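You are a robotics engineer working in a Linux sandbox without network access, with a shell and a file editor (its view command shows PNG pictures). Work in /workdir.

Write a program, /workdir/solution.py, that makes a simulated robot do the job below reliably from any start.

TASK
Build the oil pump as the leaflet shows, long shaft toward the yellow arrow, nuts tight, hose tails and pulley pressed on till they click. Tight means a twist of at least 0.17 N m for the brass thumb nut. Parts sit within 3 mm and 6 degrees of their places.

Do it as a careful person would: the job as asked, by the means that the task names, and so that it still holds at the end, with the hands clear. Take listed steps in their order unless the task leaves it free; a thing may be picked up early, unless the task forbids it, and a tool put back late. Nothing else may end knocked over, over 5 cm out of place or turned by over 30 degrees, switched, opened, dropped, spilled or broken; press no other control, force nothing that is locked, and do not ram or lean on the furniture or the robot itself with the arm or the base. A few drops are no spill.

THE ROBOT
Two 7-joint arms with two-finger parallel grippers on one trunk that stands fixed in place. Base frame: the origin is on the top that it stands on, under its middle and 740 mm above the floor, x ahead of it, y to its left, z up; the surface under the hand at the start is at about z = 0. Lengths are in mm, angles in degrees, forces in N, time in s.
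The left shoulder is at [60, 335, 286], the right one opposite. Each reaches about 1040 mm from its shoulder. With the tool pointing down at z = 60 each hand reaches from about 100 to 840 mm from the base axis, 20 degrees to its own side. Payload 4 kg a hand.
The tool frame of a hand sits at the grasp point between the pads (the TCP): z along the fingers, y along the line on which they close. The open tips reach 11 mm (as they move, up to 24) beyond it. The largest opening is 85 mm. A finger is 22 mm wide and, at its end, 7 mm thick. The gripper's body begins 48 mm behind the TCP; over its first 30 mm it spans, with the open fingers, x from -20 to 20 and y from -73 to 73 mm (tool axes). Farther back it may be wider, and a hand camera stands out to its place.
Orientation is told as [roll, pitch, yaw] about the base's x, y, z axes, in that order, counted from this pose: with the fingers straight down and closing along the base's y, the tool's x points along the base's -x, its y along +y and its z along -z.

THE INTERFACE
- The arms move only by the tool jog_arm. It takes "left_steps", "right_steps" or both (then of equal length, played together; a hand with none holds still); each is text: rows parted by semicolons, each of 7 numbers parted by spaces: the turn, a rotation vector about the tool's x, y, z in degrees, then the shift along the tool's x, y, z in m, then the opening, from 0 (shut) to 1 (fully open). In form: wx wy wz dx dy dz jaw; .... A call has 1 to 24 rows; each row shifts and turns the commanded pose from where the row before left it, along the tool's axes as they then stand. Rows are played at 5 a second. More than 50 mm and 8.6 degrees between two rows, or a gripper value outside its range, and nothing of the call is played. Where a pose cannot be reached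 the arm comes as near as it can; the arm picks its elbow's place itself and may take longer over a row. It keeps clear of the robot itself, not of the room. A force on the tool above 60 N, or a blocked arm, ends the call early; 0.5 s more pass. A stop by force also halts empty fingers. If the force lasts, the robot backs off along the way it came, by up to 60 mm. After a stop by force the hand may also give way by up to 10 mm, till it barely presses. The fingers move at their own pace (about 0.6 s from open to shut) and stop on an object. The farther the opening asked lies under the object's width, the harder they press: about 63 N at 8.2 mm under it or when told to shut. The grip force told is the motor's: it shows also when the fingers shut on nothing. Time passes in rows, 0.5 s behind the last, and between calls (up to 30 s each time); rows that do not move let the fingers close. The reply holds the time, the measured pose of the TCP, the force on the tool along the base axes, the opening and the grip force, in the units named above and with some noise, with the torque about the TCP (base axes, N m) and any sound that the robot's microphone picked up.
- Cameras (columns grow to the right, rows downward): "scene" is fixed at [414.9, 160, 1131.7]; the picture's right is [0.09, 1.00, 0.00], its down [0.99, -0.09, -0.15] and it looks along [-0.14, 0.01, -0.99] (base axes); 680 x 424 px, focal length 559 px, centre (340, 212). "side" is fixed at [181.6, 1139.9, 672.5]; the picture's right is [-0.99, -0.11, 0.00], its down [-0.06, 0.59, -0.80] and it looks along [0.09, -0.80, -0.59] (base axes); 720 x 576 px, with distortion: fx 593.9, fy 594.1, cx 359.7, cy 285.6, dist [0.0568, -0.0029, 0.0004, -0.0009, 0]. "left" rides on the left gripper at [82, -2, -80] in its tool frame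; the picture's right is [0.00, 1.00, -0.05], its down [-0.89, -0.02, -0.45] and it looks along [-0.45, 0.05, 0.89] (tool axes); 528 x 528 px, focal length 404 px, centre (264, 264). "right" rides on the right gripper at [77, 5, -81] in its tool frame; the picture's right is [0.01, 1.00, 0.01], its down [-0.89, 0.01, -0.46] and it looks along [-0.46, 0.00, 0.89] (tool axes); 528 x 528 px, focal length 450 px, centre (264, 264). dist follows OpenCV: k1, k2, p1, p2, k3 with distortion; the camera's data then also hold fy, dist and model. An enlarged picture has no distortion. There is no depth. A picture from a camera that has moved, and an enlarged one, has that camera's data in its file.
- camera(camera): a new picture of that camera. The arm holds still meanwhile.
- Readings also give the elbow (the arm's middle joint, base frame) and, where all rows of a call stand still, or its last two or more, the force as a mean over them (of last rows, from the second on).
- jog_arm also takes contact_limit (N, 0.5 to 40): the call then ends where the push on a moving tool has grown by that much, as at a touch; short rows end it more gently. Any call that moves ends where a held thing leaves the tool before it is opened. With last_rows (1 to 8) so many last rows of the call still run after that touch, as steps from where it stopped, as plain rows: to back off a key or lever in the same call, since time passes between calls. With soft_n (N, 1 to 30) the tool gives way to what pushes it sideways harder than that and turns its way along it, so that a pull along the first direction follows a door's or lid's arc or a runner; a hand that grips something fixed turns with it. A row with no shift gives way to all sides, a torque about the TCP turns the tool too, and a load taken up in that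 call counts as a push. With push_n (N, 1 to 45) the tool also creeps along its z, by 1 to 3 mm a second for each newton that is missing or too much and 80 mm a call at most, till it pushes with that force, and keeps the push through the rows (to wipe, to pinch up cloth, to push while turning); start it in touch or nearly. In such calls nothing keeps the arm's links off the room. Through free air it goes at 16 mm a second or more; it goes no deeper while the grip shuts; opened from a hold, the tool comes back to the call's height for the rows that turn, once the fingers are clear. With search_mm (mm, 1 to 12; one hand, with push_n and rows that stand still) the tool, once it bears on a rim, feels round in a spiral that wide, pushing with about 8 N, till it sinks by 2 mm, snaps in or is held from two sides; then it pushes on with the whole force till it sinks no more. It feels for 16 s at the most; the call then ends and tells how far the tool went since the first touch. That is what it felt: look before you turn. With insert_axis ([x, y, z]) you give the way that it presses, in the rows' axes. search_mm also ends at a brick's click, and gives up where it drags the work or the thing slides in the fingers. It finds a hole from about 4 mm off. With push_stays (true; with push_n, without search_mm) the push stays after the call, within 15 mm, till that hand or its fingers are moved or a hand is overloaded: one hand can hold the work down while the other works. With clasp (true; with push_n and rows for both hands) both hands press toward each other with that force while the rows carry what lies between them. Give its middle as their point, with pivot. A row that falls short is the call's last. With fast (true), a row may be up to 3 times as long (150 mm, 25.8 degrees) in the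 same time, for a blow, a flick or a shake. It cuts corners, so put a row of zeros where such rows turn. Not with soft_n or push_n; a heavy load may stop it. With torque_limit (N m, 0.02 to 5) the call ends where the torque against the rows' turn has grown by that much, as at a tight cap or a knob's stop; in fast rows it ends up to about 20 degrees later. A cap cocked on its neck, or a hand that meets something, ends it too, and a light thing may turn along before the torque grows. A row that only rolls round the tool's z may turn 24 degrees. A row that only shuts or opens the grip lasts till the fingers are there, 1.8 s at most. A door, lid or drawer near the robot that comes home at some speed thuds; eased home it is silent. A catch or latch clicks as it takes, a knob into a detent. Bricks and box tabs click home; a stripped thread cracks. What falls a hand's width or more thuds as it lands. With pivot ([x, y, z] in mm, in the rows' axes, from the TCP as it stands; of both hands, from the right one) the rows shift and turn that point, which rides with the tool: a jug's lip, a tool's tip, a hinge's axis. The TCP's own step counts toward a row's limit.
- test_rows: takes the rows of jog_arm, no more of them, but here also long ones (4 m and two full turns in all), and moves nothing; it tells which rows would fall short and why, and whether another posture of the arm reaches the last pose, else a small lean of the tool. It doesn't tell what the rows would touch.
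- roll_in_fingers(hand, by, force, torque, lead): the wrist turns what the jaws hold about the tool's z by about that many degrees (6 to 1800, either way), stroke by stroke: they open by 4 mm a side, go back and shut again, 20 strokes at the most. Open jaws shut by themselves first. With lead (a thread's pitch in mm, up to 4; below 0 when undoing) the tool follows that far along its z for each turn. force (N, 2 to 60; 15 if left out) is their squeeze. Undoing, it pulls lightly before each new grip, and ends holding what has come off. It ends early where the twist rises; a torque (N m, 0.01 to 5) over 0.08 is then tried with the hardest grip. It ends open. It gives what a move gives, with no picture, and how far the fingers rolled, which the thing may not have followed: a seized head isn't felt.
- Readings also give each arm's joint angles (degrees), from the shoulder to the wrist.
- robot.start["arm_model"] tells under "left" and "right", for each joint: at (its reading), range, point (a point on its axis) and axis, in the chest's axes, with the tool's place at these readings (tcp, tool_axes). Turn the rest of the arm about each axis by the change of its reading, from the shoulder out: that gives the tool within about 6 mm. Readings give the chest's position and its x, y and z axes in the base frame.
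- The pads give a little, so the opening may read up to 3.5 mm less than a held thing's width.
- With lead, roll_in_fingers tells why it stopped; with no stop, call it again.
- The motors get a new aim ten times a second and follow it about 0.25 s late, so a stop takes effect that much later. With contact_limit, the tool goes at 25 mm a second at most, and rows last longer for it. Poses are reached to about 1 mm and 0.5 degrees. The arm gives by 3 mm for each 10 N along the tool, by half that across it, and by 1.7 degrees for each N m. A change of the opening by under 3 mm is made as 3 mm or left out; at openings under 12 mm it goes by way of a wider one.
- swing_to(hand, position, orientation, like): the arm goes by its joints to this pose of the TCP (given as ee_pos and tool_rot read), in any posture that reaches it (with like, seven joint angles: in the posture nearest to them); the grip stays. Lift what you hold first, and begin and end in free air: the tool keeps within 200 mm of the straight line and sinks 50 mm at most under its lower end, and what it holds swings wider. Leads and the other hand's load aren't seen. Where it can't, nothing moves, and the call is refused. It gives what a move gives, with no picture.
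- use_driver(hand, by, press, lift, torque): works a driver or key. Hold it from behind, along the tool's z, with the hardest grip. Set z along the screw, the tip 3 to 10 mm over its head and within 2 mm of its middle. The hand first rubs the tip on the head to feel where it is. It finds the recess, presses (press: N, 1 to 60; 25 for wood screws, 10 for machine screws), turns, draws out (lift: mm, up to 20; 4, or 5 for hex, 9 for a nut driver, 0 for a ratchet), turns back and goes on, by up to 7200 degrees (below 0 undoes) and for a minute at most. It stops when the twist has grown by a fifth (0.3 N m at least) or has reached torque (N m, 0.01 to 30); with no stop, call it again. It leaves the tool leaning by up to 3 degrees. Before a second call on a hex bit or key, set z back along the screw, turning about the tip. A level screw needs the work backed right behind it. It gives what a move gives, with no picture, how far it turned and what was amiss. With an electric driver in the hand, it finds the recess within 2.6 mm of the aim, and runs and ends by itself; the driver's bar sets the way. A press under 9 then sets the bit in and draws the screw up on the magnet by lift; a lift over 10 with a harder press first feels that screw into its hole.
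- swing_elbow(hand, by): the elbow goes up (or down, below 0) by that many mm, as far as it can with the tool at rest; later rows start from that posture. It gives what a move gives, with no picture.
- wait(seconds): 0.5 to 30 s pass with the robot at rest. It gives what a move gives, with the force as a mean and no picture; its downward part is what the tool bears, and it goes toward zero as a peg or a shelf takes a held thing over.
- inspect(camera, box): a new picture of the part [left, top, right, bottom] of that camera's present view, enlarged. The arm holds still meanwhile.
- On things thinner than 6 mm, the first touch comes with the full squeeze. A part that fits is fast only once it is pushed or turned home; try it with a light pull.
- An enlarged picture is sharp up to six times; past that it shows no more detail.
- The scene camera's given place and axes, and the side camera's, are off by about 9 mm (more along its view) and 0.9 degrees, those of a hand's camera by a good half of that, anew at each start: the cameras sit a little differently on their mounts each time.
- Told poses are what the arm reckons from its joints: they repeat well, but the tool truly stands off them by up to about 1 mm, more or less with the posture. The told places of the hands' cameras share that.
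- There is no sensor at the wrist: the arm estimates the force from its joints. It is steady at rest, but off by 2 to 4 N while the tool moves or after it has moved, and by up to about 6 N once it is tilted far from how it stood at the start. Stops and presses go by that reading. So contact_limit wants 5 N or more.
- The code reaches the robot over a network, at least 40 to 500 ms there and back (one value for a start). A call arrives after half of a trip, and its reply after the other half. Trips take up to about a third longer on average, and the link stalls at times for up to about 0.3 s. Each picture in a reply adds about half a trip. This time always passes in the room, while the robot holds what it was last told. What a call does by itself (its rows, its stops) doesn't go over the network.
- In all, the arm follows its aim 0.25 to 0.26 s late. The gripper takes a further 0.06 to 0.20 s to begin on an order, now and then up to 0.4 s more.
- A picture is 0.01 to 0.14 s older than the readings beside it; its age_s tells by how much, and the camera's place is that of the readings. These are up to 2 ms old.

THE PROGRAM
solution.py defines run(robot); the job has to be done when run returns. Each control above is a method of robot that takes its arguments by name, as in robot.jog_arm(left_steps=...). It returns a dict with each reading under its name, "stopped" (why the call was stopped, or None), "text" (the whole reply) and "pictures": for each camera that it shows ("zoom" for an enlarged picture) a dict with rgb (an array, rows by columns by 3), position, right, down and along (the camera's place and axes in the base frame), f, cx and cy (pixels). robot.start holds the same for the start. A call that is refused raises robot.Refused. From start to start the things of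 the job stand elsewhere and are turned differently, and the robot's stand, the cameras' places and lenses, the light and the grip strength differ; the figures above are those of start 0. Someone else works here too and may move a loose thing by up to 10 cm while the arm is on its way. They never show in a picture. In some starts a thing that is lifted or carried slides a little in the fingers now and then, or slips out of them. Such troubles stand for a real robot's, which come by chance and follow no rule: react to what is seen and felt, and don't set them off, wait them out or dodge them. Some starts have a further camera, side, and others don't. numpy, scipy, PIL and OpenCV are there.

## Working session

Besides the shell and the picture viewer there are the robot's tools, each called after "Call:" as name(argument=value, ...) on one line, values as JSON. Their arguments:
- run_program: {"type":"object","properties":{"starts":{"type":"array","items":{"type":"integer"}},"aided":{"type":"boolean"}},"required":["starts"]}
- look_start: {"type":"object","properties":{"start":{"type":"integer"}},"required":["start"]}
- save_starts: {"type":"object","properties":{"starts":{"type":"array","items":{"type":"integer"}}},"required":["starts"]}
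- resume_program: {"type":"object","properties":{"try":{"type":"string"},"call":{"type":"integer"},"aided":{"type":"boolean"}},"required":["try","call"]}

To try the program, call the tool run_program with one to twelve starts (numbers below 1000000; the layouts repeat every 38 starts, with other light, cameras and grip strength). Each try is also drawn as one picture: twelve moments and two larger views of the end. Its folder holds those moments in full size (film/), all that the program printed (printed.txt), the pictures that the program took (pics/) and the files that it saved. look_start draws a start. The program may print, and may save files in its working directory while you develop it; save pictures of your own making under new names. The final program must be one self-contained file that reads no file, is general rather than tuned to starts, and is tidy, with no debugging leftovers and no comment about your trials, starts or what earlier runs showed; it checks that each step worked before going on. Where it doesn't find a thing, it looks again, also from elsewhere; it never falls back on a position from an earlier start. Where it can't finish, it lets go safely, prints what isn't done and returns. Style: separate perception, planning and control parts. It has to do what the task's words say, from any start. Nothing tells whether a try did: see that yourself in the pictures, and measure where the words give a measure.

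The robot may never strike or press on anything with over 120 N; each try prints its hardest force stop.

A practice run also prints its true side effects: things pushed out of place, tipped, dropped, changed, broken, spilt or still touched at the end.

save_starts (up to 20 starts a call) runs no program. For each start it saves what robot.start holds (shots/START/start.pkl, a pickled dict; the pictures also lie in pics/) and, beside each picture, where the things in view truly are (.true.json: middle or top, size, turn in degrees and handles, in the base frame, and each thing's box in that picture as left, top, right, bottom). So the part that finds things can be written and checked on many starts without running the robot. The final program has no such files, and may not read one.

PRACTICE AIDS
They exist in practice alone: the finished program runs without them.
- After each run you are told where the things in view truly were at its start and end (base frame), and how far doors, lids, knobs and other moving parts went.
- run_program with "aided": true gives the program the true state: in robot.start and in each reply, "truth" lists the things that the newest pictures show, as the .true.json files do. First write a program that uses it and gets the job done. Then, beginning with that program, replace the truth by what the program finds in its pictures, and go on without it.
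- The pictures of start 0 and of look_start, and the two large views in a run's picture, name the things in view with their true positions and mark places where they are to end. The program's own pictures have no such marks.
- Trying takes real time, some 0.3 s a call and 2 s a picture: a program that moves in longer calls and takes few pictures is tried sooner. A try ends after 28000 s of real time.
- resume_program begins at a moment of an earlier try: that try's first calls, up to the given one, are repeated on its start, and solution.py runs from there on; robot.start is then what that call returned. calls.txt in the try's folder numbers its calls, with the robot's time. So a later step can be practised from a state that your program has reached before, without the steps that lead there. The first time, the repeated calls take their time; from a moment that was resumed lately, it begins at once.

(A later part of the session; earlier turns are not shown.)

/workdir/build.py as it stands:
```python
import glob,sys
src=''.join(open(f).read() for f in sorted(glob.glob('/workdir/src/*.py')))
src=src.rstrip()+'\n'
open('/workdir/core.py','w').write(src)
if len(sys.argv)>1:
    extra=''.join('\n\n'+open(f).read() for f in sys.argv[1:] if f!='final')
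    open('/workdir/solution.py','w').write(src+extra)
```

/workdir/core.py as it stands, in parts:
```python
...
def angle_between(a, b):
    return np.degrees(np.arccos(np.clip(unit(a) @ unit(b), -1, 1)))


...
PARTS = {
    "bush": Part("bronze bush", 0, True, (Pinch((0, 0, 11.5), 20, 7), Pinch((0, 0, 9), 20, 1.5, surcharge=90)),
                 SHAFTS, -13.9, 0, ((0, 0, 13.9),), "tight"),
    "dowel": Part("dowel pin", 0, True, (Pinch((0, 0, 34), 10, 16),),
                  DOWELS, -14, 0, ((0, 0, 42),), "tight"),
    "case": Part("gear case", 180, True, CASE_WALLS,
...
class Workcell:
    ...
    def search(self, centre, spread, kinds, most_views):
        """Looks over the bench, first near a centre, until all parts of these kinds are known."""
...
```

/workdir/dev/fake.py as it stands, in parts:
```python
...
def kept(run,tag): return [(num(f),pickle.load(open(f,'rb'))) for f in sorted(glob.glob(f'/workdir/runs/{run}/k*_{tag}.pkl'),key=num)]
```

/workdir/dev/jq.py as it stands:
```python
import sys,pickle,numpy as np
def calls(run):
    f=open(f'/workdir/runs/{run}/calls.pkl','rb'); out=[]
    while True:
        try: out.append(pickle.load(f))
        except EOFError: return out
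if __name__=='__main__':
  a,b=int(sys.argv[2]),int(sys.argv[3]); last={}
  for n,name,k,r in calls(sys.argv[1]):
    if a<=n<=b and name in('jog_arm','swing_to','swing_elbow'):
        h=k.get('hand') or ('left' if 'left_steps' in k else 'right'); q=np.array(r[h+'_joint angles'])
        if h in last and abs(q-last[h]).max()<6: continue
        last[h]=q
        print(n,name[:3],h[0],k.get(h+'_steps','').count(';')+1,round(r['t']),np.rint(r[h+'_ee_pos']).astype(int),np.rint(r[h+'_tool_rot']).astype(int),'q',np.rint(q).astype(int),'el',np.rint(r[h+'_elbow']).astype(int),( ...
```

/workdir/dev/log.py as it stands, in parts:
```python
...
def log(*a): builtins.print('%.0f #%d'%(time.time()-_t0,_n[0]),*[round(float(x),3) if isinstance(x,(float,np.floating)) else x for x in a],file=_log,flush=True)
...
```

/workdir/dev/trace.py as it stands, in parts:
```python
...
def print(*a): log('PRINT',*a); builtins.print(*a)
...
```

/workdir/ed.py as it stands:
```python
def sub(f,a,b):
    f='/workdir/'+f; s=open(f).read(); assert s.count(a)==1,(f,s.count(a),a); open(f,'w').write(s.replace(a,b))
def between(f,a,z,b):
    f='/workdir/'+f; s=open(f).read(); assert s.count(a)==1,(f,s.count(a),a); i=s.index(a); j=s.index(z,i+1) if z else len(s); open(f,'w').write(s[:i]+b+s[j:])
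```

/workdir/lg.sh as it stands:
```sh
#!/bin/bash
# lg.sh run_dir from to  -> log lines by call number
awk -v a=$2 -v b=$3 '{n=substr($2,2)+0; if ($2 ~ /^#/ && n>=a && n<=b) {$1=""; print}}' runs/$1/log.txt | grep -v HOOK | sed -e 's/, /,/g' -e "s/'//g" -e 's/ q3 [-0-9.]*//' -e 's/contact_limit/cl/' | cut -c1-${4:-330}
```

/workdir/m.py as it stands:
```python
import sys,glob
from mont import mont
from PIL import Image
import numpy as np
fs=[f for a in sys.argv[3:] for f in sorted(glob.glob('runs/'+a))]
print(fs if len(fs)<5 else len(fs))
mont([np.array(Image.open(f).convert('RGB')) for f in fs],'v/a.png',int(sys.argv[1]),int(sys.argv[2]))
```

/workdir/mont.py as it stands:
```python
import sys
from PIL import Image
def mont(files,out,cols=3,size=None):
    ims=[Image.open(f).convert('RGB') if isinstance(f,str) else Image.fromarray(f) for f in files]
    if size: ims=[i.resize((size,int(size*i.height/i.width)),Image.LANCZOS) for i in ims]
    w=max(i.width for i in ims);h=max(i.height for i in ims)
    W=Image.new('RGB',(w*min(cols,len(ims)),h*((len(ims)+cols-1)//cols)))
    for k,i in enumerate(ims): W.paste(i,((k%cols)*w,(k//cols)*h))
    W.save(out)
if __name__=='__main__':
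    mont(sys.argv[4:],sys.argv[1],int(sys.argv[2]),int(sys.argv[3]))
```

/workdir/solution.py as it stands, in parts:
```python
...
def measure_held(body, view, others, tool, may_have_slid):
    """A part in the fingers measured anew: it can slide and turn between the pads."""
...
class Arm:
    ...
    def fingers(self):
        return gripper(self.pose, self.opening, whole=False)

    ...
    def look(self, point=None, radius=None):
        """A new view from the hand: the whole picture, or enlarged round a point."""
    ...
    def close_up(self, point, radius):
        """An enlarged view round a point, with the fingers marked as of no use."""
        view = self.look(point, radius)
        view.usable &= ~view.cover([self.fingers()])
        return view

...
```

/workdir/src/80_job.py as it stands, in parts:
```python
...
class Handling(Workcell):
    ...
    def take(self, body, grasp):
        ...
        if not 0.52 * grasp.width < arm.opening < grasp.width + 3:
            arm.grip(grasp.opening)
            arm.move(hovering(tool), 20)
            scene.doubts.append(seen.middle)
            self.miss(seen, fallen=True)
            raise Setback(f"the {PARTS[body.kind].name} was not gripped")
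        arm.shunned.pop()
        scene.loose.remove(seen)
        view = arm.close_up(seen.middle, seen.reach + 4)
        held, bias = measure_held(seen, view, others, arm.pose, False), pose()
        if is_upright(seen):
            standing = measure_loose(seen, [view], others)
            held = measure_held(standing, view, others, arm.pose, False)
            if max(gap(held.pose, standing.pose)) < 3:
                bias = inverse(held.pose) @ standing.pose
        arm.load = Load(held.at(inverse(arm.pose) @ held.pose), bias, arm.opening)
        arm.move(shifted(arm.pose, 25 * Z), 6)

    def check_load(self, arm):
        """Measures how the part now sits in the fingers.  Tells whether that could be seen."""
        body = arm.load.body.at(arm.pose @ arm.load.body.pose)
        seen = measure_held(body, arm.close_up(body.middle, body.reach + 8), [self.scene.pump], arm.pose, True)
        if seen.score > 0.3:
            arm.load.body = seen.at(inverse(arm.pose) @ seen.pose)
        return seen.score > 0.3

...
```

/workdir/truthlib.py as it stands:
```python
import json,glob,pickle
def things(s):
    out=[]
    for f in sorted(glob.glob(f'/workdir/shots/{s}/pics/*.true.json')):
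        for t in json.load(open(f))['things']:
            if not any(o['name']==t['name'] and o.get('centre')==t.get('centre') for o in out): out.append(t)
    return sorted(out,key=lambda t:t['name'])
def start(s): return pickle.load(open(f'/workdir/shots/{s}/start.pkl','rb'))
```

```bash
cd /workdir && export OMP_NUM_THREADS=1 && python3 build.py && ls runs | tail -12 && cd dev && time python3 q8.py 017_start1 017_start13 018_start4 018_start24 018_start34 018_start36 2>&1 | cut -c1-170; cat trace.py | head -120
```

```text
015_start1
015_start7
016_start0
016_start13
017_start1
017_start13
017_start24
017_start4
018_start24
018_start34
018_start36
018_start4
_start1 133 dowe | 0.86 0.82 [ 0.2 -0.2  1.1] | 0.85 0.74 [ 0.3 -0.6  1.9] diff [-1.1  0.2  0.9]
_start1 176 dowe | 0.76 0.79 [0.2 0.1 0.2] | 0.66 0.71 [ 0.3 -0.4  0.2] diff [-0.9  0.4  0.5]
_start1 258 long | 0.69 0.68 [0.5 0.2 0.5] | 0.63 0.70 [0.5 0.2 0.5] diff [ 0.0  0.0 -0.0]
_start1 334 cove | 0.52 0.52 [-0.2  0.2 -0.1] | 0.50 0.51 [-0.2  0.2 -0.1] diff [ 0.0 -0.0 -0.0]
_start1 667 hose | 0.67 0.66 [ 0.3 -0.2  0.2] | 0.65 0.65 [ 0.3 -0.2  0.2] diff [ 0.0  0.0 -0.0]
_start1 696 hose | 0.51 0.65 [-1.7  0.9  2.0] | 0.68 0.67 [ 0.5 -0.1 -0.1] diff [ 0.2  0.0 -0.5]
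start13 162 dowe | 0.78 0.79 [ 0.9  0.1 -0.6] | 0.74 0.79 [ 1.2  0.1 -0.9] diff [-0.0  0.0  0.0]
start13 190 dowe | 0.43 0.87 [ 2.2  0.4 -1.5] | 0.42 0.73 [ 2.4  0.4 -1.8] diff [ 0.0  0.0 -0.0]
start13 239 long | 0.55 0.70 [ 0.3 -0.1  0.3] | 0.60 0.66 [ 0.3 -0.2  0.2] diff [-0.0  0.1  0.1]
start13 285 cove | 0.58 0.53 [-0.0  0.1  0.0] | 0.57 0.54 [-0.0  0.1 -0.0] diff [ 0.0 -0.0 -0.0]
start13 645 hose | 0.72 0.69 [-0.1 -0.3 -0.1] | 0.71 0.73 [-0.0 -0.2 -0.0] diff [-0.0 -0.0 -0.0]
start13 682 hose | 0.73 0.76 [-0.2  0.0 -0.2] | 0.68 0.71 [-0.2  0.0 -0.2] diff [ 0.0  0.0 -0.0]
start13 706 hose | 0.79 0.78 [0.2 0.3 0.1] | 0.77 0.75 [0.2 0.3 0.1] diff [ 0.0  0.0 -0.0]
_start4 125 dowe | 0.46 0.70 [ 2.4  0.4 -3.1] | 0.65 0.68 [ 2.4  0.1 -2.2] diff [-1.0  0.5  0.8]
_start4 164 dowe | 0.75 0.56 [ 0.0 -0.5 -0.0] | 0.74 0.50 [ 0.0 -0.1  0.0] diff [-1.5  0.2  1.1]
_start4 218 long | 0.64 0.66 [-0.1  0.4 -0.1] | 0.64 0.64 [-0.1  0.4 -0.1] diff [0.0 0.0 0.0]
_start4 254 cove | 0.57 0.59 [-0.4  0.1  0.1] | 0.57 0.58 [-0.4  0.1  0.1] diff [ 0.0 -0.0 -0.0]
_start4 561 hose | 0.69 0.70 [-0.3 -0.4 -0.2] | 0.67 0.68 [-0.3 -0.4 -0.2] diff [ 0.0  0.0 -0.0]
_start4 583 hose | 0.70 0.77 [-0.1  0.4 -0.1] | 0.69 0.75 [-0.1  0.4 -0.1] diff [ 0.0  0.0 -0.0]
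_start4 618 hose | 0.73 0.70 [0.0 0.2 0.0] | 0.74 0.70 [0.0 0.2 0.0] diff [ 0.0 -0.0 -0.0]
start24 132 dowe | 0.80 0.82 [ 1.3  0.3 -0.4] | 0.81 0.73 [ 0.2 -0.0  0.1] diff [-0.0  0.0  0.0]
start24 158 dowe | 0.80 0.76 [ 1.8  0.2 -1.3] | 0.75 0.76 [ 1.9  0.2 -1.4] diff [-0.0  0.0  0.0]
start24 215 long | 0.55 0.61 [-0.0  0.1 -0.0] | 0.57 0.60 [-0.0  0.1 -0.0] diff [-0.0  0.0  0.0]
start24 235 long | 0.63 0.70 [ 0.2 -0.1  0.1] | 0.63 0.69 [ 0.2 -0.1  0.1] diff [ 0.0 -0.0 -0.0]
start24 274 cove | 0.49 0.45 [-0.1  0.4 -0.1] | 0.47 0.45 [-0.1  0.4 -0.1] diff [ 0.0  0.0 -0.0]
start24 576 hose | 0.71 0.68 [ 0.3 -0.7  0.2] | 0.69 0.68 [ 0.3 -0.7  0.2] diff [ 0.0  0.0 -0.0]
start24 600 hose | 0.69 0.73 [-0.0 -0.6 -0.0] | 0.71 0.72 [-0.0 -0.6 -0.0] diff [ 0.0  0.0 -0.0]
start24 617 hose | 0.73 0.72 [-0.1 -0.3 -0.0] | 0.72 0.70 [-0.1 -0.3 -0.0] diff [ 0.0  0.0 -0.0]
start34 132 dowe | 0.71 0.77 [ 0.9  0.2 -0.6] | 0.70 0.72 [-0.0  0.2  0.0] diff [ 0.5 -0.0 -0.5]
start34 168 dowe | 0.83 0.91 [ 0.2 -0.0  0.2] | 0.75 0.87 [ 0.2 -0.0  0.2] diff [ 0.0  0.0 -0.0]
start34 218 long | 0.63 0.78 [-0.1 -0.1 -0.1] | 0.62 0.74 [-0.1 -0.2 -0.1] diff [-0.0  0.0  0.0]
start34 258 cove | 0.55 0.49 [0.3 0.2 1.6] | 0.54 0.49 [0.3 0.2 1.6] diff [ 0.0  0.0 -0.0]
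start34 571 hose | 0.77 0.77 [ 0.1 -0.1  0.1] | 0.76 0.75 [ 0.1 -0.1  0.1] diff [ 0.0 -0.0 -0.0]
start34 589 hose | 0.81 0.74 [-24.9  -0.3  13.6] | 0.79 0.73 [-24.9  -0.3  13.6] diff [ 0.0 -0.0  0.0]
start34 627 hose | 0.75 0.77 [-0.2  0.1 -0.1] | 0.74 0.76 [-0.2  0.1 -0.1] diff [-0.0  0.0  0.0]
start34 649 hose | 0.74 0.77 [-0.1 -0.1 -0.1] | 0.73 0.74 [-0.1 -0.2 -0.1] diff [-0.0 -0.0  0.0]
start34 679 hose | 0.76 0.81 [-0.2  0.1 -0.1] | 0.76 0.80 [-0.2  0.1 -0.1] diff [ 0.0  0.0 -0.0]
start34 697 hose | 0.78 0.71 [-0.3  0.6 -0.1] | 0.77 0.69 [-0.3  0.6 -0.1] diff [ 0.0 -0.0 -0.0]
start36 132 dowe | 0.65 0.67 [ 1.0  0.2 -0.3] | 0.63 0.47 [0.1 0.2 0.1] diff [-0.1 -0.4  0.2]
start36 164 dowe | 0.54 0.72 [ 2.1 -0.1 -0.7] | 0.57 0.58 [ 2.3  0.4 -0.5] diff [-0.5 -0.5  0.3]
start36 234 long | 0.80 0.73 [-0.2 -0.3 -0.1] | 0.80 0.74 [-0.2 -0.3 -0.1] diff [ 0.0 -0.0  0.1]
start36 284 cove | 0.53 0.52 [-0.1 -0.1 -0.1] | 0.52 0.52 [-0.1 -0.1 -0.1] diff [-0.0 -0.1  0.1]
start36 643 hose | 0.83 0.86 [-0.5  0.1 -0.4] | 0.80 0.83 [-0.5  0.1 -0.4] diff [ 0.0 -0.0 -0.0]
start36 660 hose | 0.70 0.67 [-0.1  0.2 -0.1] | 0.69 0.66 [-0.1  0.2 -0.1] diff [0.0 0.0 0.0]
start36 683 hose | 0.74 0.76 [ 0.7 -0.4  0.5] | 0.73 0.76 [ 0.7 -0.4  0.5] diff [-0.0  0.0  0.0]
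start36 698 hose | 0.74 0.72 [0.1 0.0 0.1] | 0.73 0.71 [0.1 0.0 0.1] diff [ 0.0  0.0 -0.0]
def pack(v): return dict(rgb=cv2.imencode('.png',v.rgb)[1],f=v.f,centre=v.centre,told=v.told,pose=v.pose,usable=np.packbits(v.usable))
def pb(b): return (b.kind,b.pose,b.scale,b.score)
def keep(tag,v,**k): pickle.dump(dict(view=pack(v),**k),open('k%03d_%s.pkl'%(_n[0],tag.replace(' ','')),'wb'))
JOB=[None]
def hook(owner,name,before=None,after=None):
    g=owner if isinstance(owner,dict) else None; f=g[name] if g else getattr(owner,name)
    def w(*a,**k):
        t=time.time()
        try: before and before(*a,**k)
        except Exception: log('HOOK',traceback.format_exc())
        r=f(*a,**k)
        try: after and after(r,*a,**k)
        except Exception: log('HOOK',traceback.format_exc())
        return r
    if g: g[name]=w
    else: setattr(owner,name,w)
G=globals()
def rel(a,b): d=inverse(a)@b; return d[:3,3],turn_vector(d[:3,:3])
def st(): s=JOB[0].scene; return dict(pump=pb(s.pump),loose=[pb(b) for b in s.loose],fitted=dict(s.fitted),upset=set(s.upset))
def _rec(r,b,v,o): log('recognise',b.kind,'->',r.kind,r.middle-b.middle,'ang',gap(r.pose,b.pose)[1],'tilt',angle_between(r.axis,Z),'score',r.score); snap(b.kind+'_loose',v,[r],o); keep('loose',v,b=pb(b),r=pb(r),**st())
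hook(G,'recognise',after=_rec)
def _held(r,b,v,o,tool,slid):
    log('held',slid,(r.middle-b.middle)@tool[:3,:3],turn_vector(r.pose[:3,:3]@b.pose[:3,:3].T)@tool[:3,:3],'score',r.score); snap(b.kind+'_held',v,[r],o); keep('held',v,b=pb(b),r=pb(r),tool=tool,**st())
hook(G,'measure_held',after=_held)
def _pump(r,p,v,o): log('pump',p.local(r.pose[:3,3]),'score',r.score); snap('pump',v,[r],o)
hook(G,'measure_pump',after=_pump)
def _seat(r,b,v,o): log('seated',b.kind,*rel(b.pose,r.pose),'score',r.score); snap(b.kind+'_seat',v,[r],o); keep('seat',v,b=pb(b),r=pb(r),**st())
hook(G,'measure_seated',after=_seat)
hook(Finder,'update',before=lambda f:keep('watch',f.view,height=f.scene.relief.height.astype(np.int16),**st()),after=lambda r,f:(log('found',[(b.kind[:2],*b.middle[:2].round().astype(int).tolist()) for b in f.scene.loose]),snap('watch',f.view,f.scene.loose)))
hook(Workcell,'calibrate',after=lambda r,c,a,s:log('calibrated',a.hand,c.scene.pump.pose[:3,3],heading(c.scene.pump.pose[:,0]),c.scene.pump.scale,c.scene.pump.score))
def _fit(j,kind,place):
    log('=====',kind,place)
    arms={h:{k:v for k,v in vars(a).items() if k not in('robot','kinematics','lens','load')} for h,a in j.arms.items()}
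    pickle.dump(dict(arms=arms,last=j.last_used.hand,height=j.scene.relief.height.astype(np.int16),bench=j.scene.relief.bench,n=_n[0],**st()),open('s%03d_%s.pkl'%(_n[0],kind.replace(' ','')),'wb'))
hook(Assembly,'fit',before=_fit)
hook(Handling,'choose',after=lambda r,j,k,p:log('chosen',r[1].arm.hand,'cost',r[1].cost,'direct',r[1].direct,'open',r[1].opening,'width',r[1].width,'tilt',angle_between(r[1].tool[:3,2],-Z),r[0].middle))
hook(Assembly,'lower_in',after=lambda r,j,a,*_:log('lowered',r,j.scene.pump.local(a.held().pose[:3,3])))
hook(Assembly,'press_on',after=lambda r,*_:log('felt rise',r))
hook(Handling,'put_down',before=lambda *_:log('put down'))
def print(*a): log('PRINT',*a); builtins.print(*a)
def run(robot):
    try:
        pickle.dump(robot.start,open('start.pkl','wb'))
        robot=Spy(robot); job=JOB[0]=Assembly(robot)
        try: job.build(); print('The oil pump is built.')
        except (Setback,robot.Refused) as e: print('Stopped:',e,len(job.unfinished()))
        job.clear_hands()
    except Exception: log(traceback.format_exc()); builtins.print('CRASH')
real	2m4.598s
user	3m59.252s
sys	0m0.397s
```

```bash
cd /workdir/dev && cat log.py jq.py fake.py tools.py | head -120; python3 -c "
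from jq import *
C=calls('018_start36')
for n,name,k,r in C:
    if n in(164,):
        print(n,name,k,r.keys()); print(r.get('truth'))
"; cd ..; ./lg.sh 018_start36 150 185 220
```

```text
import pickle,time,builtins,os,traceback
from PIL import Image
np.set_printoptions(suppress=True,precision=2,linewidth=200)
_calls=open('calls.pkl','wb'); _log=open('log.txt','w'); _t0=time.time(); _n=[0]
def log(*a): builtins.print('%.0f #%d'%(time.time()-_t0,_n[0]),*[round(float(x),3) if isinstance(x,(float,np.floating)) else x for x in a],file=_log,flush=True)
def snap(tag,v,bodies=(),others=()):
    im=v.rgb.copy()
    for b,col in zip(bodies,itertools.cycle([(255,0,0),(0,90,255),(255,0,255),(0,255,255)])):
        rows=visible_edges(b,v,[o for o in list(others)+list(bodies) if o is not b])
        for u in v.project(b.world(rows[:,:3])): cv2.circle(im,(int(round(u[0]*16)),int(round(u[1]*16))),18,col,-1,cv2.LINE_AA,4)
    Image.fromarray(im).save('d%03d_%s.jpg'%(_n[0],tag.replace(' ','')),quality=88)
class Spy:
    def __init__(s,r): s.r=r; s.start=r.start; s.Refused=r.Refused; s.truth={}; s.last=None
    def __getattr__(s,name):
        f=getattr(s.r,name)
        def g(**k):
            _n[0]+=1
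            try: r=f(**k)
            except Exception as e: log('REFUSED',name,str(e)[:300]); raise
            s.last=r; pickle.dump((_n[0],name,k,{a:b for a,b in r.items() if a not in('pictures','truth')}),_calls); _calls.flush()
            if name not in('camera','inspect','wait'):
                h=k.get('hand') or ('left' if 'left_steps' in k else 'right')
                rest=[l for l in r['text'].split('\n') if l and 'joints allow' not in l and not l.startswith(('left_','right_','t:','chest')) and l not in (r['stopped'] or '')]
                if h+'_ee_pos' in r: log('  ',name[:4],h[0],k.get(h+'_steps','').count(';')+1,{a:b for a,b in k.items() if 'steps' not in a and a not in('hand','insert_axis')} or '','t',r['t'],r[h+'_ee_pos'],r[h+'_tool_rot'],'F',r[h+'_force'],'M',r[h+'_moment'],'o',r[h+'_opening'],r[h+'_finger_force'],'q3',r[h+'_joint angles'][2],(r['stopped'] or '').replace('the force on the tool changed by as much as was asked; the commanded pose now lies on the rows\' line, as far along as the tool got','TOUCH').replace('; the commanded pose is now the measured one',' =M'),' | '.join(rest)[:400])
                else: log(name,r['text'][:300])
            return r
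        return g
import sys,pickle,numpy as np
def calls(run):
    f=open(f'/workdir/runs/{run}/calls.pkl','rb'); out=[]
    while True:
        try: out.append(pickle.load(f))
        except EOFError: return out
if __name__=='__main__':
  a,b=int(sys.argv[2]),int(sys.argv[3]); last={}
  for n,name,k,r in calls(sys.argv[1]):
    if a<=n<=b and name in('jog_arm','swing_to','swing_elbow'):
        h=k.get('hand') or ('left' if 'left_steps' in k else 'right'); q=np.array(r[h+'_joint angles'])
        if h in last and abs(q-last[h]).max()<6: continue
        last[h]=q
        print(n,name[:3],h[0],k.get(h+'_steps','').count(';')+1,round(r['t']),np.rint(r[h+'_ee_pos']).astype(int),np.rint(r[h+'_tool_rot']).astype(int),'q',np.rint(q).astype(int),'el',np.rint(r[h+'_elbow']).astype(int),(r['stopped'] or '')[:60])
# kinematic stand-in: exercises planning code offline
import sys; sys.path.insert(0,'/workdir'); sys.path.insert(0,'/workdir/dev')
from tools import *
from truthlib import *
class R0:
    Refused=KeyError
    def __init__(s,n): s.start=start(n)
if __name__=='__main__':
  for n in range(38):
    t=time.time(); c=Workcell(R0(n))
    try: c.find_pump()
    except AttributeError: print(n,'needs look'); continue
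    o=[]
    for a in c.arms.values():
        tp=touch_pose(c.scene,a.kinematics,8.)
        ps=calibration_poses(c.scene,a.kinematics)
        o.append((None if tp is None else round(angle_between(tp[:3,2],-Z)),[(round(float(reach_cost(a.kinematics,p)),0),round(c.scene.crowding(a.kinematics,a.kinematics.posture(p)))) for p in ps]))
    print(n,c.scene.pump.pose[:2,3],o,round(time.time()-t,1))
def staged(s):
    c=Assembly(R0(s)); scene,V,T,D=load(s); c.scene=scene; scene.loose=T
    for v in V:
        bare=bare_bench(v,scene.relief.likely_bench(scene.bench)); scene.relief.carve(v,bare|v.cover([scene.pump]+T,12)&v.usable,scene.bench,2)
    for a in c.arms.values(): a.pump_pose=scene.pump.pose
    c.search=lambda *a:None; c.V=V
    return c
def B(t): return Body(t[0],t[1],t[2],t[3])
def put_state(c,S):
    sc=c.scene=Scene(B(S['pump']),[a.kinematics.shoulder for a in c.arms.values()]) if c.scene is None else c.scene
    sc.pump=B(S['pump']); sc.loose=[B(t) for t in S['loose']]; sc.upset=set(S['upset']); sc.fitted={}
    for (k,p),f in S['fitted'].items(): sc.build_in(k,p,sc.seat(k,p,yaw=heading(f[:,0])))
def restore(run,n):
    """the job as it was at the last part begun at or before call n"""
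    d=f'/workdir/runs/{run}/'; r=R0.__new__(R0); r.start=pickle.load(open(d+'start.pkl','rb')); c=Assembly(r)
    f=[f for f in sorted(glob.glob(d+'s[0-9]*.pkl'),key=num) if num(f)<=n][-1]; S=pickle.load(open(f,'rb'))
    if 'centre' in S: c.scene=Scene(Body('base',S['centre'],.96),[a.kinematics.shoulder for a in c.arms.values()])
    else:
        for a in c.arms.values(): a.move=lambda *x:None; a.look=lambda a=a:a.lens
        c.find_pump(r.start['pictures'])
    put_state(c,S); c.scene.relief.height=S['height'].astype(float); c.scene.relief.bench=S['bench']
    for h,v in S['arms'].items(): vars(c.arms[h]).update(v); c.arms[h].aim=c.arms[h].pose
    c.last_used=c.arms[S['last']]; c.search=lambda *a:None
    return c
def num(f): return int(f.split('/')[-1][1:].split('_')[0])
def kept(run,tag): return [(num(f),pickle.load(open(f,'rb'))) for f in sorted(glob.glob(f'/workdir/runs/{run}/k*_{tag}.pkl'),key=num)]
import pickle,glob,sys,time
sys.path.insert(0,'/workdir')
from mont import mont
from core import *
import copy
np.set_printoptions(suppress=True,linewidth=200)
def moved(v,p):
    w=copy.copy(v); w.pose=p; return w
def draw(v,bodies,others=(),im=None,col=(255,0,0),up=1):
    im=cv2.resize(v.rgb,None,fx=up,fy=up,interpolation=cv2.INTER_CUBIC) if im is None else im
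    for b in bodies:
        rows=visible_edges(b,v,[o for o in others if o is not b])
        for u in (v.project(b.world(rows[:,:3]))+.5)*up-.5: cv2.circle(im,(int(round(u[0]*16)),int(round(u[1]*16))),14,col,-1,cv2.LINE_AA,4)
    return im
def all_rows(shape,eye):
    h=shape.hides; shape.hides=lambda p,e,g=0:np.zeros(len(p),bool)
    r=shape.outline(eye); shape.hides=h
    return r
def fit_dims(build,dims,pairs,pose_spread,reaches,sig=1.5,shared=None,quiet=False):
    """dims: dict; pairs: [(body,view)], each with own camera nudge (about the body)"""
    names=list(dims); d=np.array([dims[n] for n in names],float); d0=d.copy(); pairs=list(pairs); nd=len(d)
    acc=np.zeros((len(pairs),6)); ps=np.array(pose_spread,float)
    for reach in reaches:
        sh=build(**dict(zip(names,d))); shs=[build(**dict(zip(names,d+1e-4*e))) for e in np.eye(nd)]
        Js=[];O=[];M=[]
        for i,(b,v) in enumerate(pairs):
            b=Body(b.kind,b.pose,b.scale,0,sh); pairs[i]=(b,v)
            eye=b.local(v.eye); rows=all_rows(sh,eye); ok=~sh.hides(rows[:,:3],eye)&v.shows(v.project(b.world(rows[:,:3])),3)
            px,n=edge_pixels(b,v,rows[ok]); span=max(2,reach*v.pixels_per_mm(b.middle))
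            o,s=edges_across(v,px,n,span); J=np.zeros((len(px),nd+6*len(pairs)))
            for k in range(nd):
                r2=all_rows(shs[k],eye)
                if len(r2)==len(rows): J[:,k]=((v.project(b.world(r2[ok,:3]))-px)*n).sum(1)/1e-4*sig
            for k in range(6): J[:,nd+6*i+k]=((v.project(b.at(b.pose@nudge(np.eye(6)[k]*1e-3)).world(rows[ok,:3]))-px)*n).sum(1)/1e-3*ps[k]
            Js.append(J/span);O.append(o/span);M.append(clarity(s)*np.sqrt(s/(s[:,:1]+1e-6)))
164 inspect {'camera': 'left', 'box': [218, 241, 414, 437]} dict_keys(['stopped', 'text', '2.69 times; it has an f, cx and cy of its own'])
None
 #150 jog_ l 4 t 257.8 [294.2,64.0,106.0] [0.0,0.4,133.5] F [-1.2,-1.8,-1.2] M [0.26,-0.07,-0.2] o 17.7 0.1
 #151 pump [-0.08 -0.35 -0.02] score 0.767
 #151 seated dowel [-0. 0.02 1.28] [-0.24 -0. -0.01] score 0.675
 #152 jog_ l 6 t 260.2 [296.4,63.7,114.9] [-0.1,-0.1,161.7] F [-0.2,-1.1,-0.3] M [0.14,-0.04,0.19] o 0.0 71.6
 #153 jog_ l 1 t 261.1 [296.5,63.7,115.1] [-0.1,-0.1,161.6] F [-0.3,-1.1,-0.3] M [0.13,-0.04,0.19] o 0.0 71.5
 #154 jog_ l 13 {cl: 8} t 264.8 [296.9,63.5,80.4] [-0.1,-0.1,161.6] F [-0.6,-1.6,0.6] M [0.36,-0.05,-0.07] o 0.0 79.3 stopped in row 13 (left hand): the force on the tool changed by as much as was asked; the commanded po
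 #155 jog_ l 4 t 266.3 [296.9,63.6,130.4] [-0.1,-0.1,161.6] F [-0.9,-2.0,-0.9] M [0.3,-0.08,-0.08] o 0.0 71.7
 #155 felt rise -0.208
 #155 ===== dowel (-52,0)
 #155 chosen left cost 31.08 direct True open 23.572 width 9.572 tilt 0.0 [ 238.06 -321.81 22.16]
 #156 jog_ l 12 t 269.6 [237.9,-321.6,138.3] [-0.1,0.0,165.1] F [-1.0,-1.3,-1.2] M [0.12,-0.12,0.1] o 24.0 0.1
 #157 recognise dowel -> dowel [-0.55 0.94 0.01] ang 0.011 tilt 0.0 score 0.821
 #158 jog_ l 2 {cl: 12} t 272.1 [238.2,-321.0,103.0] [-0.1,0.0,165.1] F [0.0,-1.4,-2.3] M [0.19,0.06,0.11] o 24.0 0.1
 #159 jog_ l 11 {cl: 9} t 275.0 [238.1,-320.5,47.7] [-0.1,0.0,165.1] F [0.1,-2.5,-1.2] M [0.29,0.1,0.01] o 24.0 0.1
 #160 jog_ l 1 t 276.3 [238.2,-320.6,47.9] [-0.1,0.0,165.1] F [0.1,-2.6,-1.0] M [0.3,0.09,0.01] o 9.6 89.7
 #161 held False [-0.12 -0.51 -0.26] [-0.03 -0.51 0.05] score 0.537
 #161 held False [ 0.07 -0.04 -0.28] [-0.01 -0.51 0. ] score 0.538
 #162 jog_ l 6 t 278.6 [238.3,-320.1,73.3] [-0.1,0.0,165.1] F [0.3,-2.2,-1.3] M [0.3,0.06,-0.05] o 9.6 89.6
 #163 jog_ l 11 t 281.5 [294.0,-36.1,94.6] [0.1,-0.1,133.5] F [-1.5,-0.8,-1.4] M [0.17,-0.2,0.05] o 9.6 90.3
 #164 held True [ 1.84 -0.17 -0.68] [-0.14 0.63 0.01] score 0.721
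 #165 jog_ l 3 t 283.6 [294.0,-36.2,81.9] [-0.2,-0.5,133.5] F [-1.3,-1.3,-0.5] M [0.12,-0.04,-0.01] o 9.6 89.7
 #166 pump [ 0.34 -0.13 -0.04] score 0.76
 #167 jog_ l 1 {cl: 10} t 284.8 [293.1,-35.7,76.6] [-0.2,-0.5,133.5] F [-1.6,-0.6,-0.9] M [0.14,-0.12,0.09] o 9.6 89.5
 #168 jog_ l 6 {cl: 8} t 286.3 [293.8,-36.2,73.0] [-0.2,-0.5,133.5] F [-1.4,-0.6,0.5] M [0.07,-0.21,-0.09] o 9.6 89.5 stopped in row 4 (left hand): the force on the tool changed by as much as was asked; the commanded pos
 #169 jog_ l 24 t 291.8 [293.7,-36.1,72.9] [-0.2,-0.2,133.6] F [0.1,-1.1,5.4] M [-0.08,-0.21,0.09] o 9.6 89.8
 #170 jog_ l 1 t 292.7 [293.7,-36.1,72.9] [-0.2,-0.2,133.6] F [-0.6,-0.9,0.3] M [-0.09,-0.17,0.08] o 9.6 89.4
 #171 jog_ l 5 {cl: 8} t 293.9 [293.8,-36.1,72.7] [-0.2,-0.2,133.6] F [-0.6,-1.0,-0.1] M [-0.11,-0.18,0.03] o 9.6 89.3 stopped in row 3 (left hand): the force on the tool changed by as much as was asked; the commanded po
 #172 jog_ l 2 t 295.0 [293.7,-36.0,72.7] [-0.2,0.1,133.6] F [-0.5,-0.1,7.8] M [-0.07,-0.18,0.05] o 9.6 89.8
 #173 jog_ l 2 t 296.1 [293.4,-36.0,70.5] [-0.2,0.2,133.5] F [-0.9,-0.7,10.8] M [0.06,-0.23,0.17] o 9.6 89.6
 #174 jog_ l 2 t 297.2 [293.3,-35.9,70.3] [-0.1,0.4,133.5] F [-1.9,-0.3,18.0] M [0.05,-0.2,0.17] o 9.6 89.6
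 #175 jog_ l 2 t 298.3 [293.4,-35.6,68.4] [-0.1,0.6,133.5] F [0.1,-0.7,21.7] M [-0.07,-0.08,0.19] o 9.6 89.4
 #176 jog_ l 2 t 299.4 [293.3,-35.8,67.1] [-0.1,0.7,133.5] F [-0.8,0.6,28.6] M [-0.03,-0.12,0.2] o 9.6 89.8
 #177 jog_ l 2 t 300.5 [293.5,-35.4,64.0] [-0.1,0.8,133.5] F [-1.5,-0.6,30.3] M [0.23,-0.18,0.04] o 9.6 89.8
 #178 jog_ l 2 t 301.6 [293.4,-35.8,61.5] [-0.2,0.9,133.5] F [-1.0,0.0,33.2] M [0.32,-0.12,0.06] o 9.6 90.2
 #179 jog_ l 2 t 302.7 [293.4,-35.8,61.5] [-0.1,0.9,133.5] F [-1.6,0.2,39.6] M [0.4,-0.04,0.1] o 9.6 89.9
 #180 jog_ l 2 t 303.8 [293.4,-35.8,61.5] [-0.1,0.9,133.5] F [-2.6,1.9,46.3] M [0.42,0.0,0.08] o 9.6 89.5
 #181 jog_ l 4 t 305.3 [293.4,-35.7,61.5] [-0.1,0.9,133.5] F [-0.6,-1.7,1.1] M [0.24,-0.17,0.05] o 9.6 90.1
 #181 lowered True [-53.11 -1.09 -13. ]
 #182 jog_ l 1 t 306.4 [293.3,-35.7,61.4] [-0.1,0.9,133.5] F [-1.2,-1.7,1.0] M [0.24,-0.13,0.03] o 17.7 0.1
 #183 jog_ l 4 t 307.9 [292.8,-35.8,107.5] [-0.1,1.0,133.6] F [-0.1,-2.7,-1.8] M [0.38,0.02,-0.01] o 17.1 0.2
 #184 pump [-0.14 0.41 -0.07] score 0.774
 #184 seated dowel [-0.02 -0.06 1.34] [ 0.05 -0.05 0. ] score 0.687
 #185 jog_ l 5 t 310.0 [293.5,-36.2,114.1] [0.1,0.1,152.6] F [-0.2,-1.3,-0.2] M [0.09,0.17,0.0] o 0.0 72.1
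```

```bash
cd /workdir/dev && cat > q9.py <<'E'
from fake import *
from jq import calls
import re
np.set_printoptions(precision=1,floatmode='fixed')
for run in sys.argv[2:]:
    L=open(f'/workdir/runs/{run}/log.txt').read().split('\n'); K=dict(kept(run,'held')); kind=None
    for l in L:
        m=re.search(r'#(\d+) ===== ([a-z ]+) \((-?\d+), (-?\d+)\)',l)
        if m: kind=m[2]; place=(int(m[3]),int(m[4]))
        m=re.search(r'#(\d+) held False .*score (.*)',l)
        if m: s0=m[2]
        m=re.search(r'#(\d+) held True',l)
        if m: d=K[int(m[1])]; n=int(m[1])
        m=re.search(r'lowered (\w+) \[(.*)\]',l)
        if m and kind in sys.argv[1].split(','):
            p=np.array(m[2].split(),float)-(*place,PARTS[kind].home); t=d['tool']; e=(d['pump'][1][:3,:3]@p)@t[:3,:3]
            print(run,n,kind,s0,'%.2f'%d['r'][3],'shift',(d['r'][1][:3,3]-d['b'][1][:3,3])@t[:3,:3],'err',e,m[1],'tilt %.0f'%angle_between(t[:3,2],-Z))
E
python3 q9.py dowel 017_start1 017_start13 018_start4 018_start24 018_start34 018_start36 017_start4 017_start24; python3 q9.py bush 017_start1 017_start13 018_start4 018_start24 018_start34 018_start36; cd ..; python3 m.py 4 400 '018_start36/d*dowel_held*' '018_start4/d*dowel_held*'
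```

```text
017_start1 133 dowel 0.86 0.82 shift [ 0.2 -0.2  1.1] err [-0.4 -0.2  2.6] True tilt 0
017_start1 176 dowel 0.761 0.79 shift [0.2 0.1 0.2] err [ 0.5 -0.0  0.1] True tilt 0
017_start13 162 dowel 0.776 0.79 shift [ 0.9  0.1 -0.6] err [ 0.4 -0.2  0.0] True tilt 0
017_start13 190 dowel 0.432 0.90 shift [1.9 0.3 0.2] err [-1.5  0.1  2.8] True tilt 15
018_start4 125 dowel 0.464 0.70 shift [ 2.4  0.4 -3.1] err [ 1.5  0.0 -3.4] True tilt 0
018_start4 164 dowel 0.754 0.56 shift [ 0.0 -0.5 -0.0] err [-0.2  0.2  0.2] True tilt 0
018_start24 132 dowel 0.804 0.82 shift [ 1.3  0.3 -0.4] err [ 0.8 -0.2  1.9] True tilt 0
018_start24 158 dowel 0.805 0.76 shift [ 1.8  0.2 -1.3] err [ 0.4 -0.0  1.3] True tilt 15
018_start34 132 dowel 0.713 0.77 shift [ 0.9  0.2 -0.6] err [ 0.8  0.1 -1.0] True tilt 30
018_start34 168 dowel 0.83 0.91 shift [ 0.2 -0.0  0.2] err [0.5 0.1 0.1] True tilt 30
018_start36 132 dowel 0.646 0.67 shift [ 1.0  0.2 -0.3] err [ 0.3  0.0 -0.4] True tilt 0
018_start36 164 dowel 0.538 0.72 shift [ 2.1 -0.1 -0.7] err [ 1.6  0.0 -1.0] True tilt 0
017_start4 123 dowel 0.365 0.58 shift [0.3 0.3 0.3] err [-0.4 -0.0  0.1] True tilt 0
017_start4 155 dowel 0.374 0.60 shift [-0.5 -0.4  0.1] err [-0.1 -0.3 -0.6] True tilt 0
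017_start24 126 dowel 0.762 0.75 shift [-0.1 -0.0 -0.1] err [-1.4  0.1  0.4] True tilt 0
017_start24 152 dowel 0.802 0.79 shift [ 1.5  0.1 -0.6] err [ 0.3 -0.6  0.2] True tilt 0
017_start1 78 bush 0.905 0.92 shift [ 0.3 -0.1  0.3] err [ 0.3  0.3 -6.3] True tilt 0
017_start1 99 bush 0.875 0.86 shift [0.1 0.7 0.1] err [-3.0  0.3 -8.2] True tilt 30
017_start13 84 bush 0.822 0.86 shift [-0.4 -0.1 -0.3] err [-2.1  0.3 -8.7] True tilt 15
017_start13 135 bush 0.896 0.89 shift [0.4 0.6 0.3] err [ 0.3  0.3 -6.6] True tilt 0
018_start4 79 bush 0.886 0.90 shift [-0.2 -0.3 -0.1] err [-0.1  0.3 -7.0] True tilt 0
018_start4 104 bush 0.901 0.94 shift [-0.1  0.0 -0.1] err [-2.1 -0.2 -6.8] True tilt 15
018_start24 84 bush 0.836 0.85 shift [ 0.1 -0.0  0.1] err [ 0.2  0.1 -7.1] True tilt 0
018_start24 106 bush 0.838 0.87 shift [0.1 0.1 0.1] err [ 0.4  0.4 -7.4] True tilt 0
018_start34 77 bush 0.885 0.82 shift [-0.1  0.1 -0.1] err [ 2.1 -0.1 -7.1] True tilt 15
018_start34 99 bush 0.813 0.79 shift [0.1 0.0 0.1] err [ 4.5 -0.3 -7.6] True tilt 30
018_start36 91 bush 0.89 0.91 shift [ 0.2 -0.1  0.1] err [ 0.4  0.4 -6.3] True tilt 1
018_start36 112 bush 0.879 0.86 shift [-0.3 -0.2 -0.2] err [ 0.2 -0.1 -6.8] True tilt 0
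8
```

View /workdir/v/a.png

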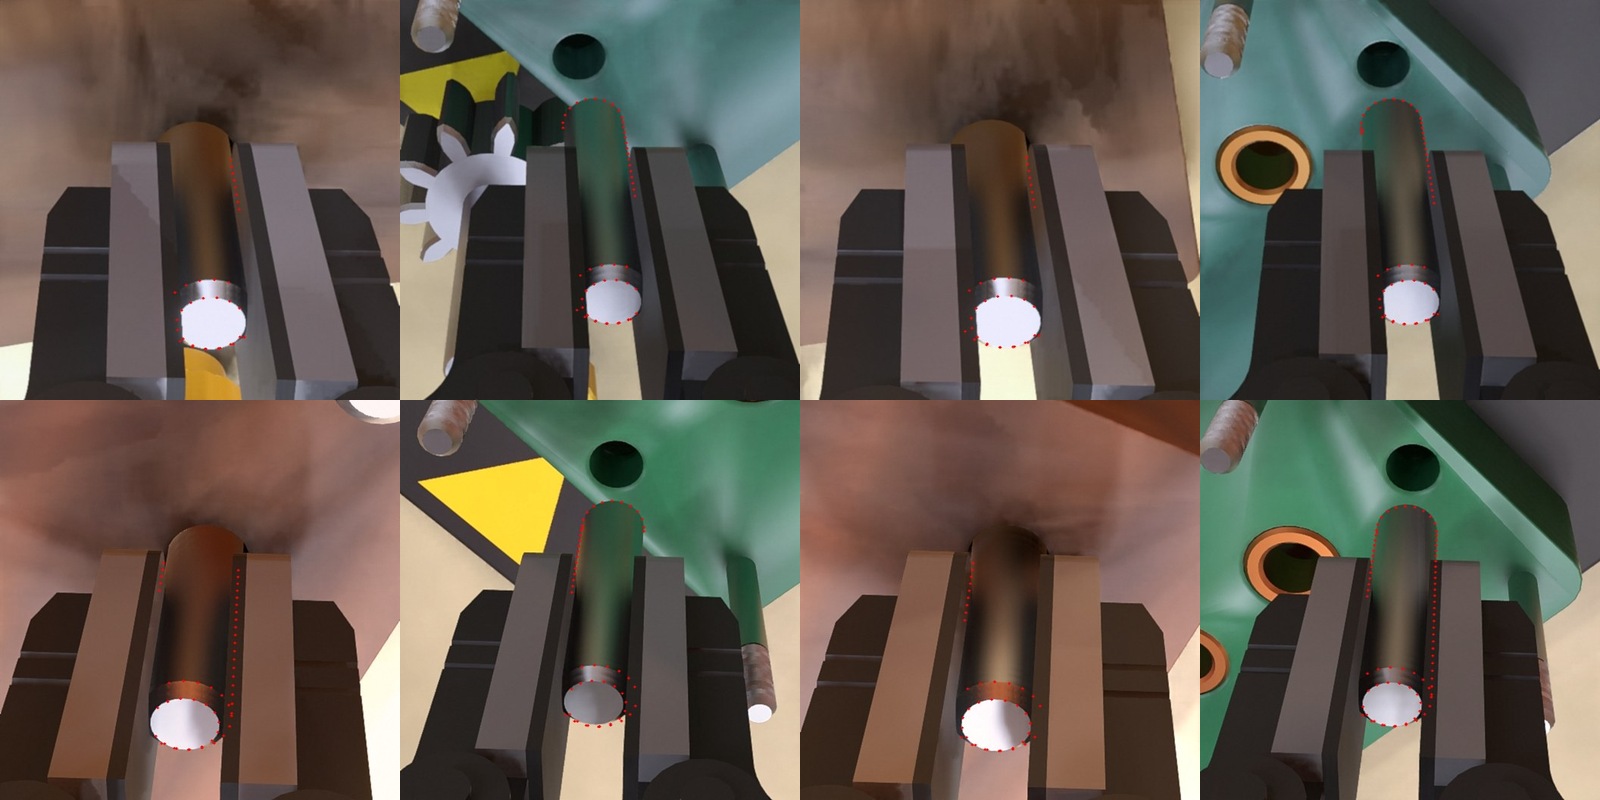

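```bash
cd /workdir && python3 - <<'E'
from ed import *
f='src/80_job.py'
sub(f,"""        view = arm.close_up(seen.middle, seen.reach + 4)
        held, bias""","""        view, others = arm.look(seen.middle, seen.reach + 4), others + [arm.fingers()]
        held, bias""")
sub(f,"""        seen = measure_held(body, arm.close_up(body.middle, body.reach + 8), [self.scene.pump], arm.pose, True)
""","""        view = arm.look(body.middle, body.reach + 8)
        seen = measure_held(body, view, [self.scene.pump, arm.fingers()], arm.pose, True)
""")
E
python3 build.py dev/log.py dev/trace.py && python3 -c "import ast;ast.parse(open('solution.py').read())"
```

```text
(no output)
```

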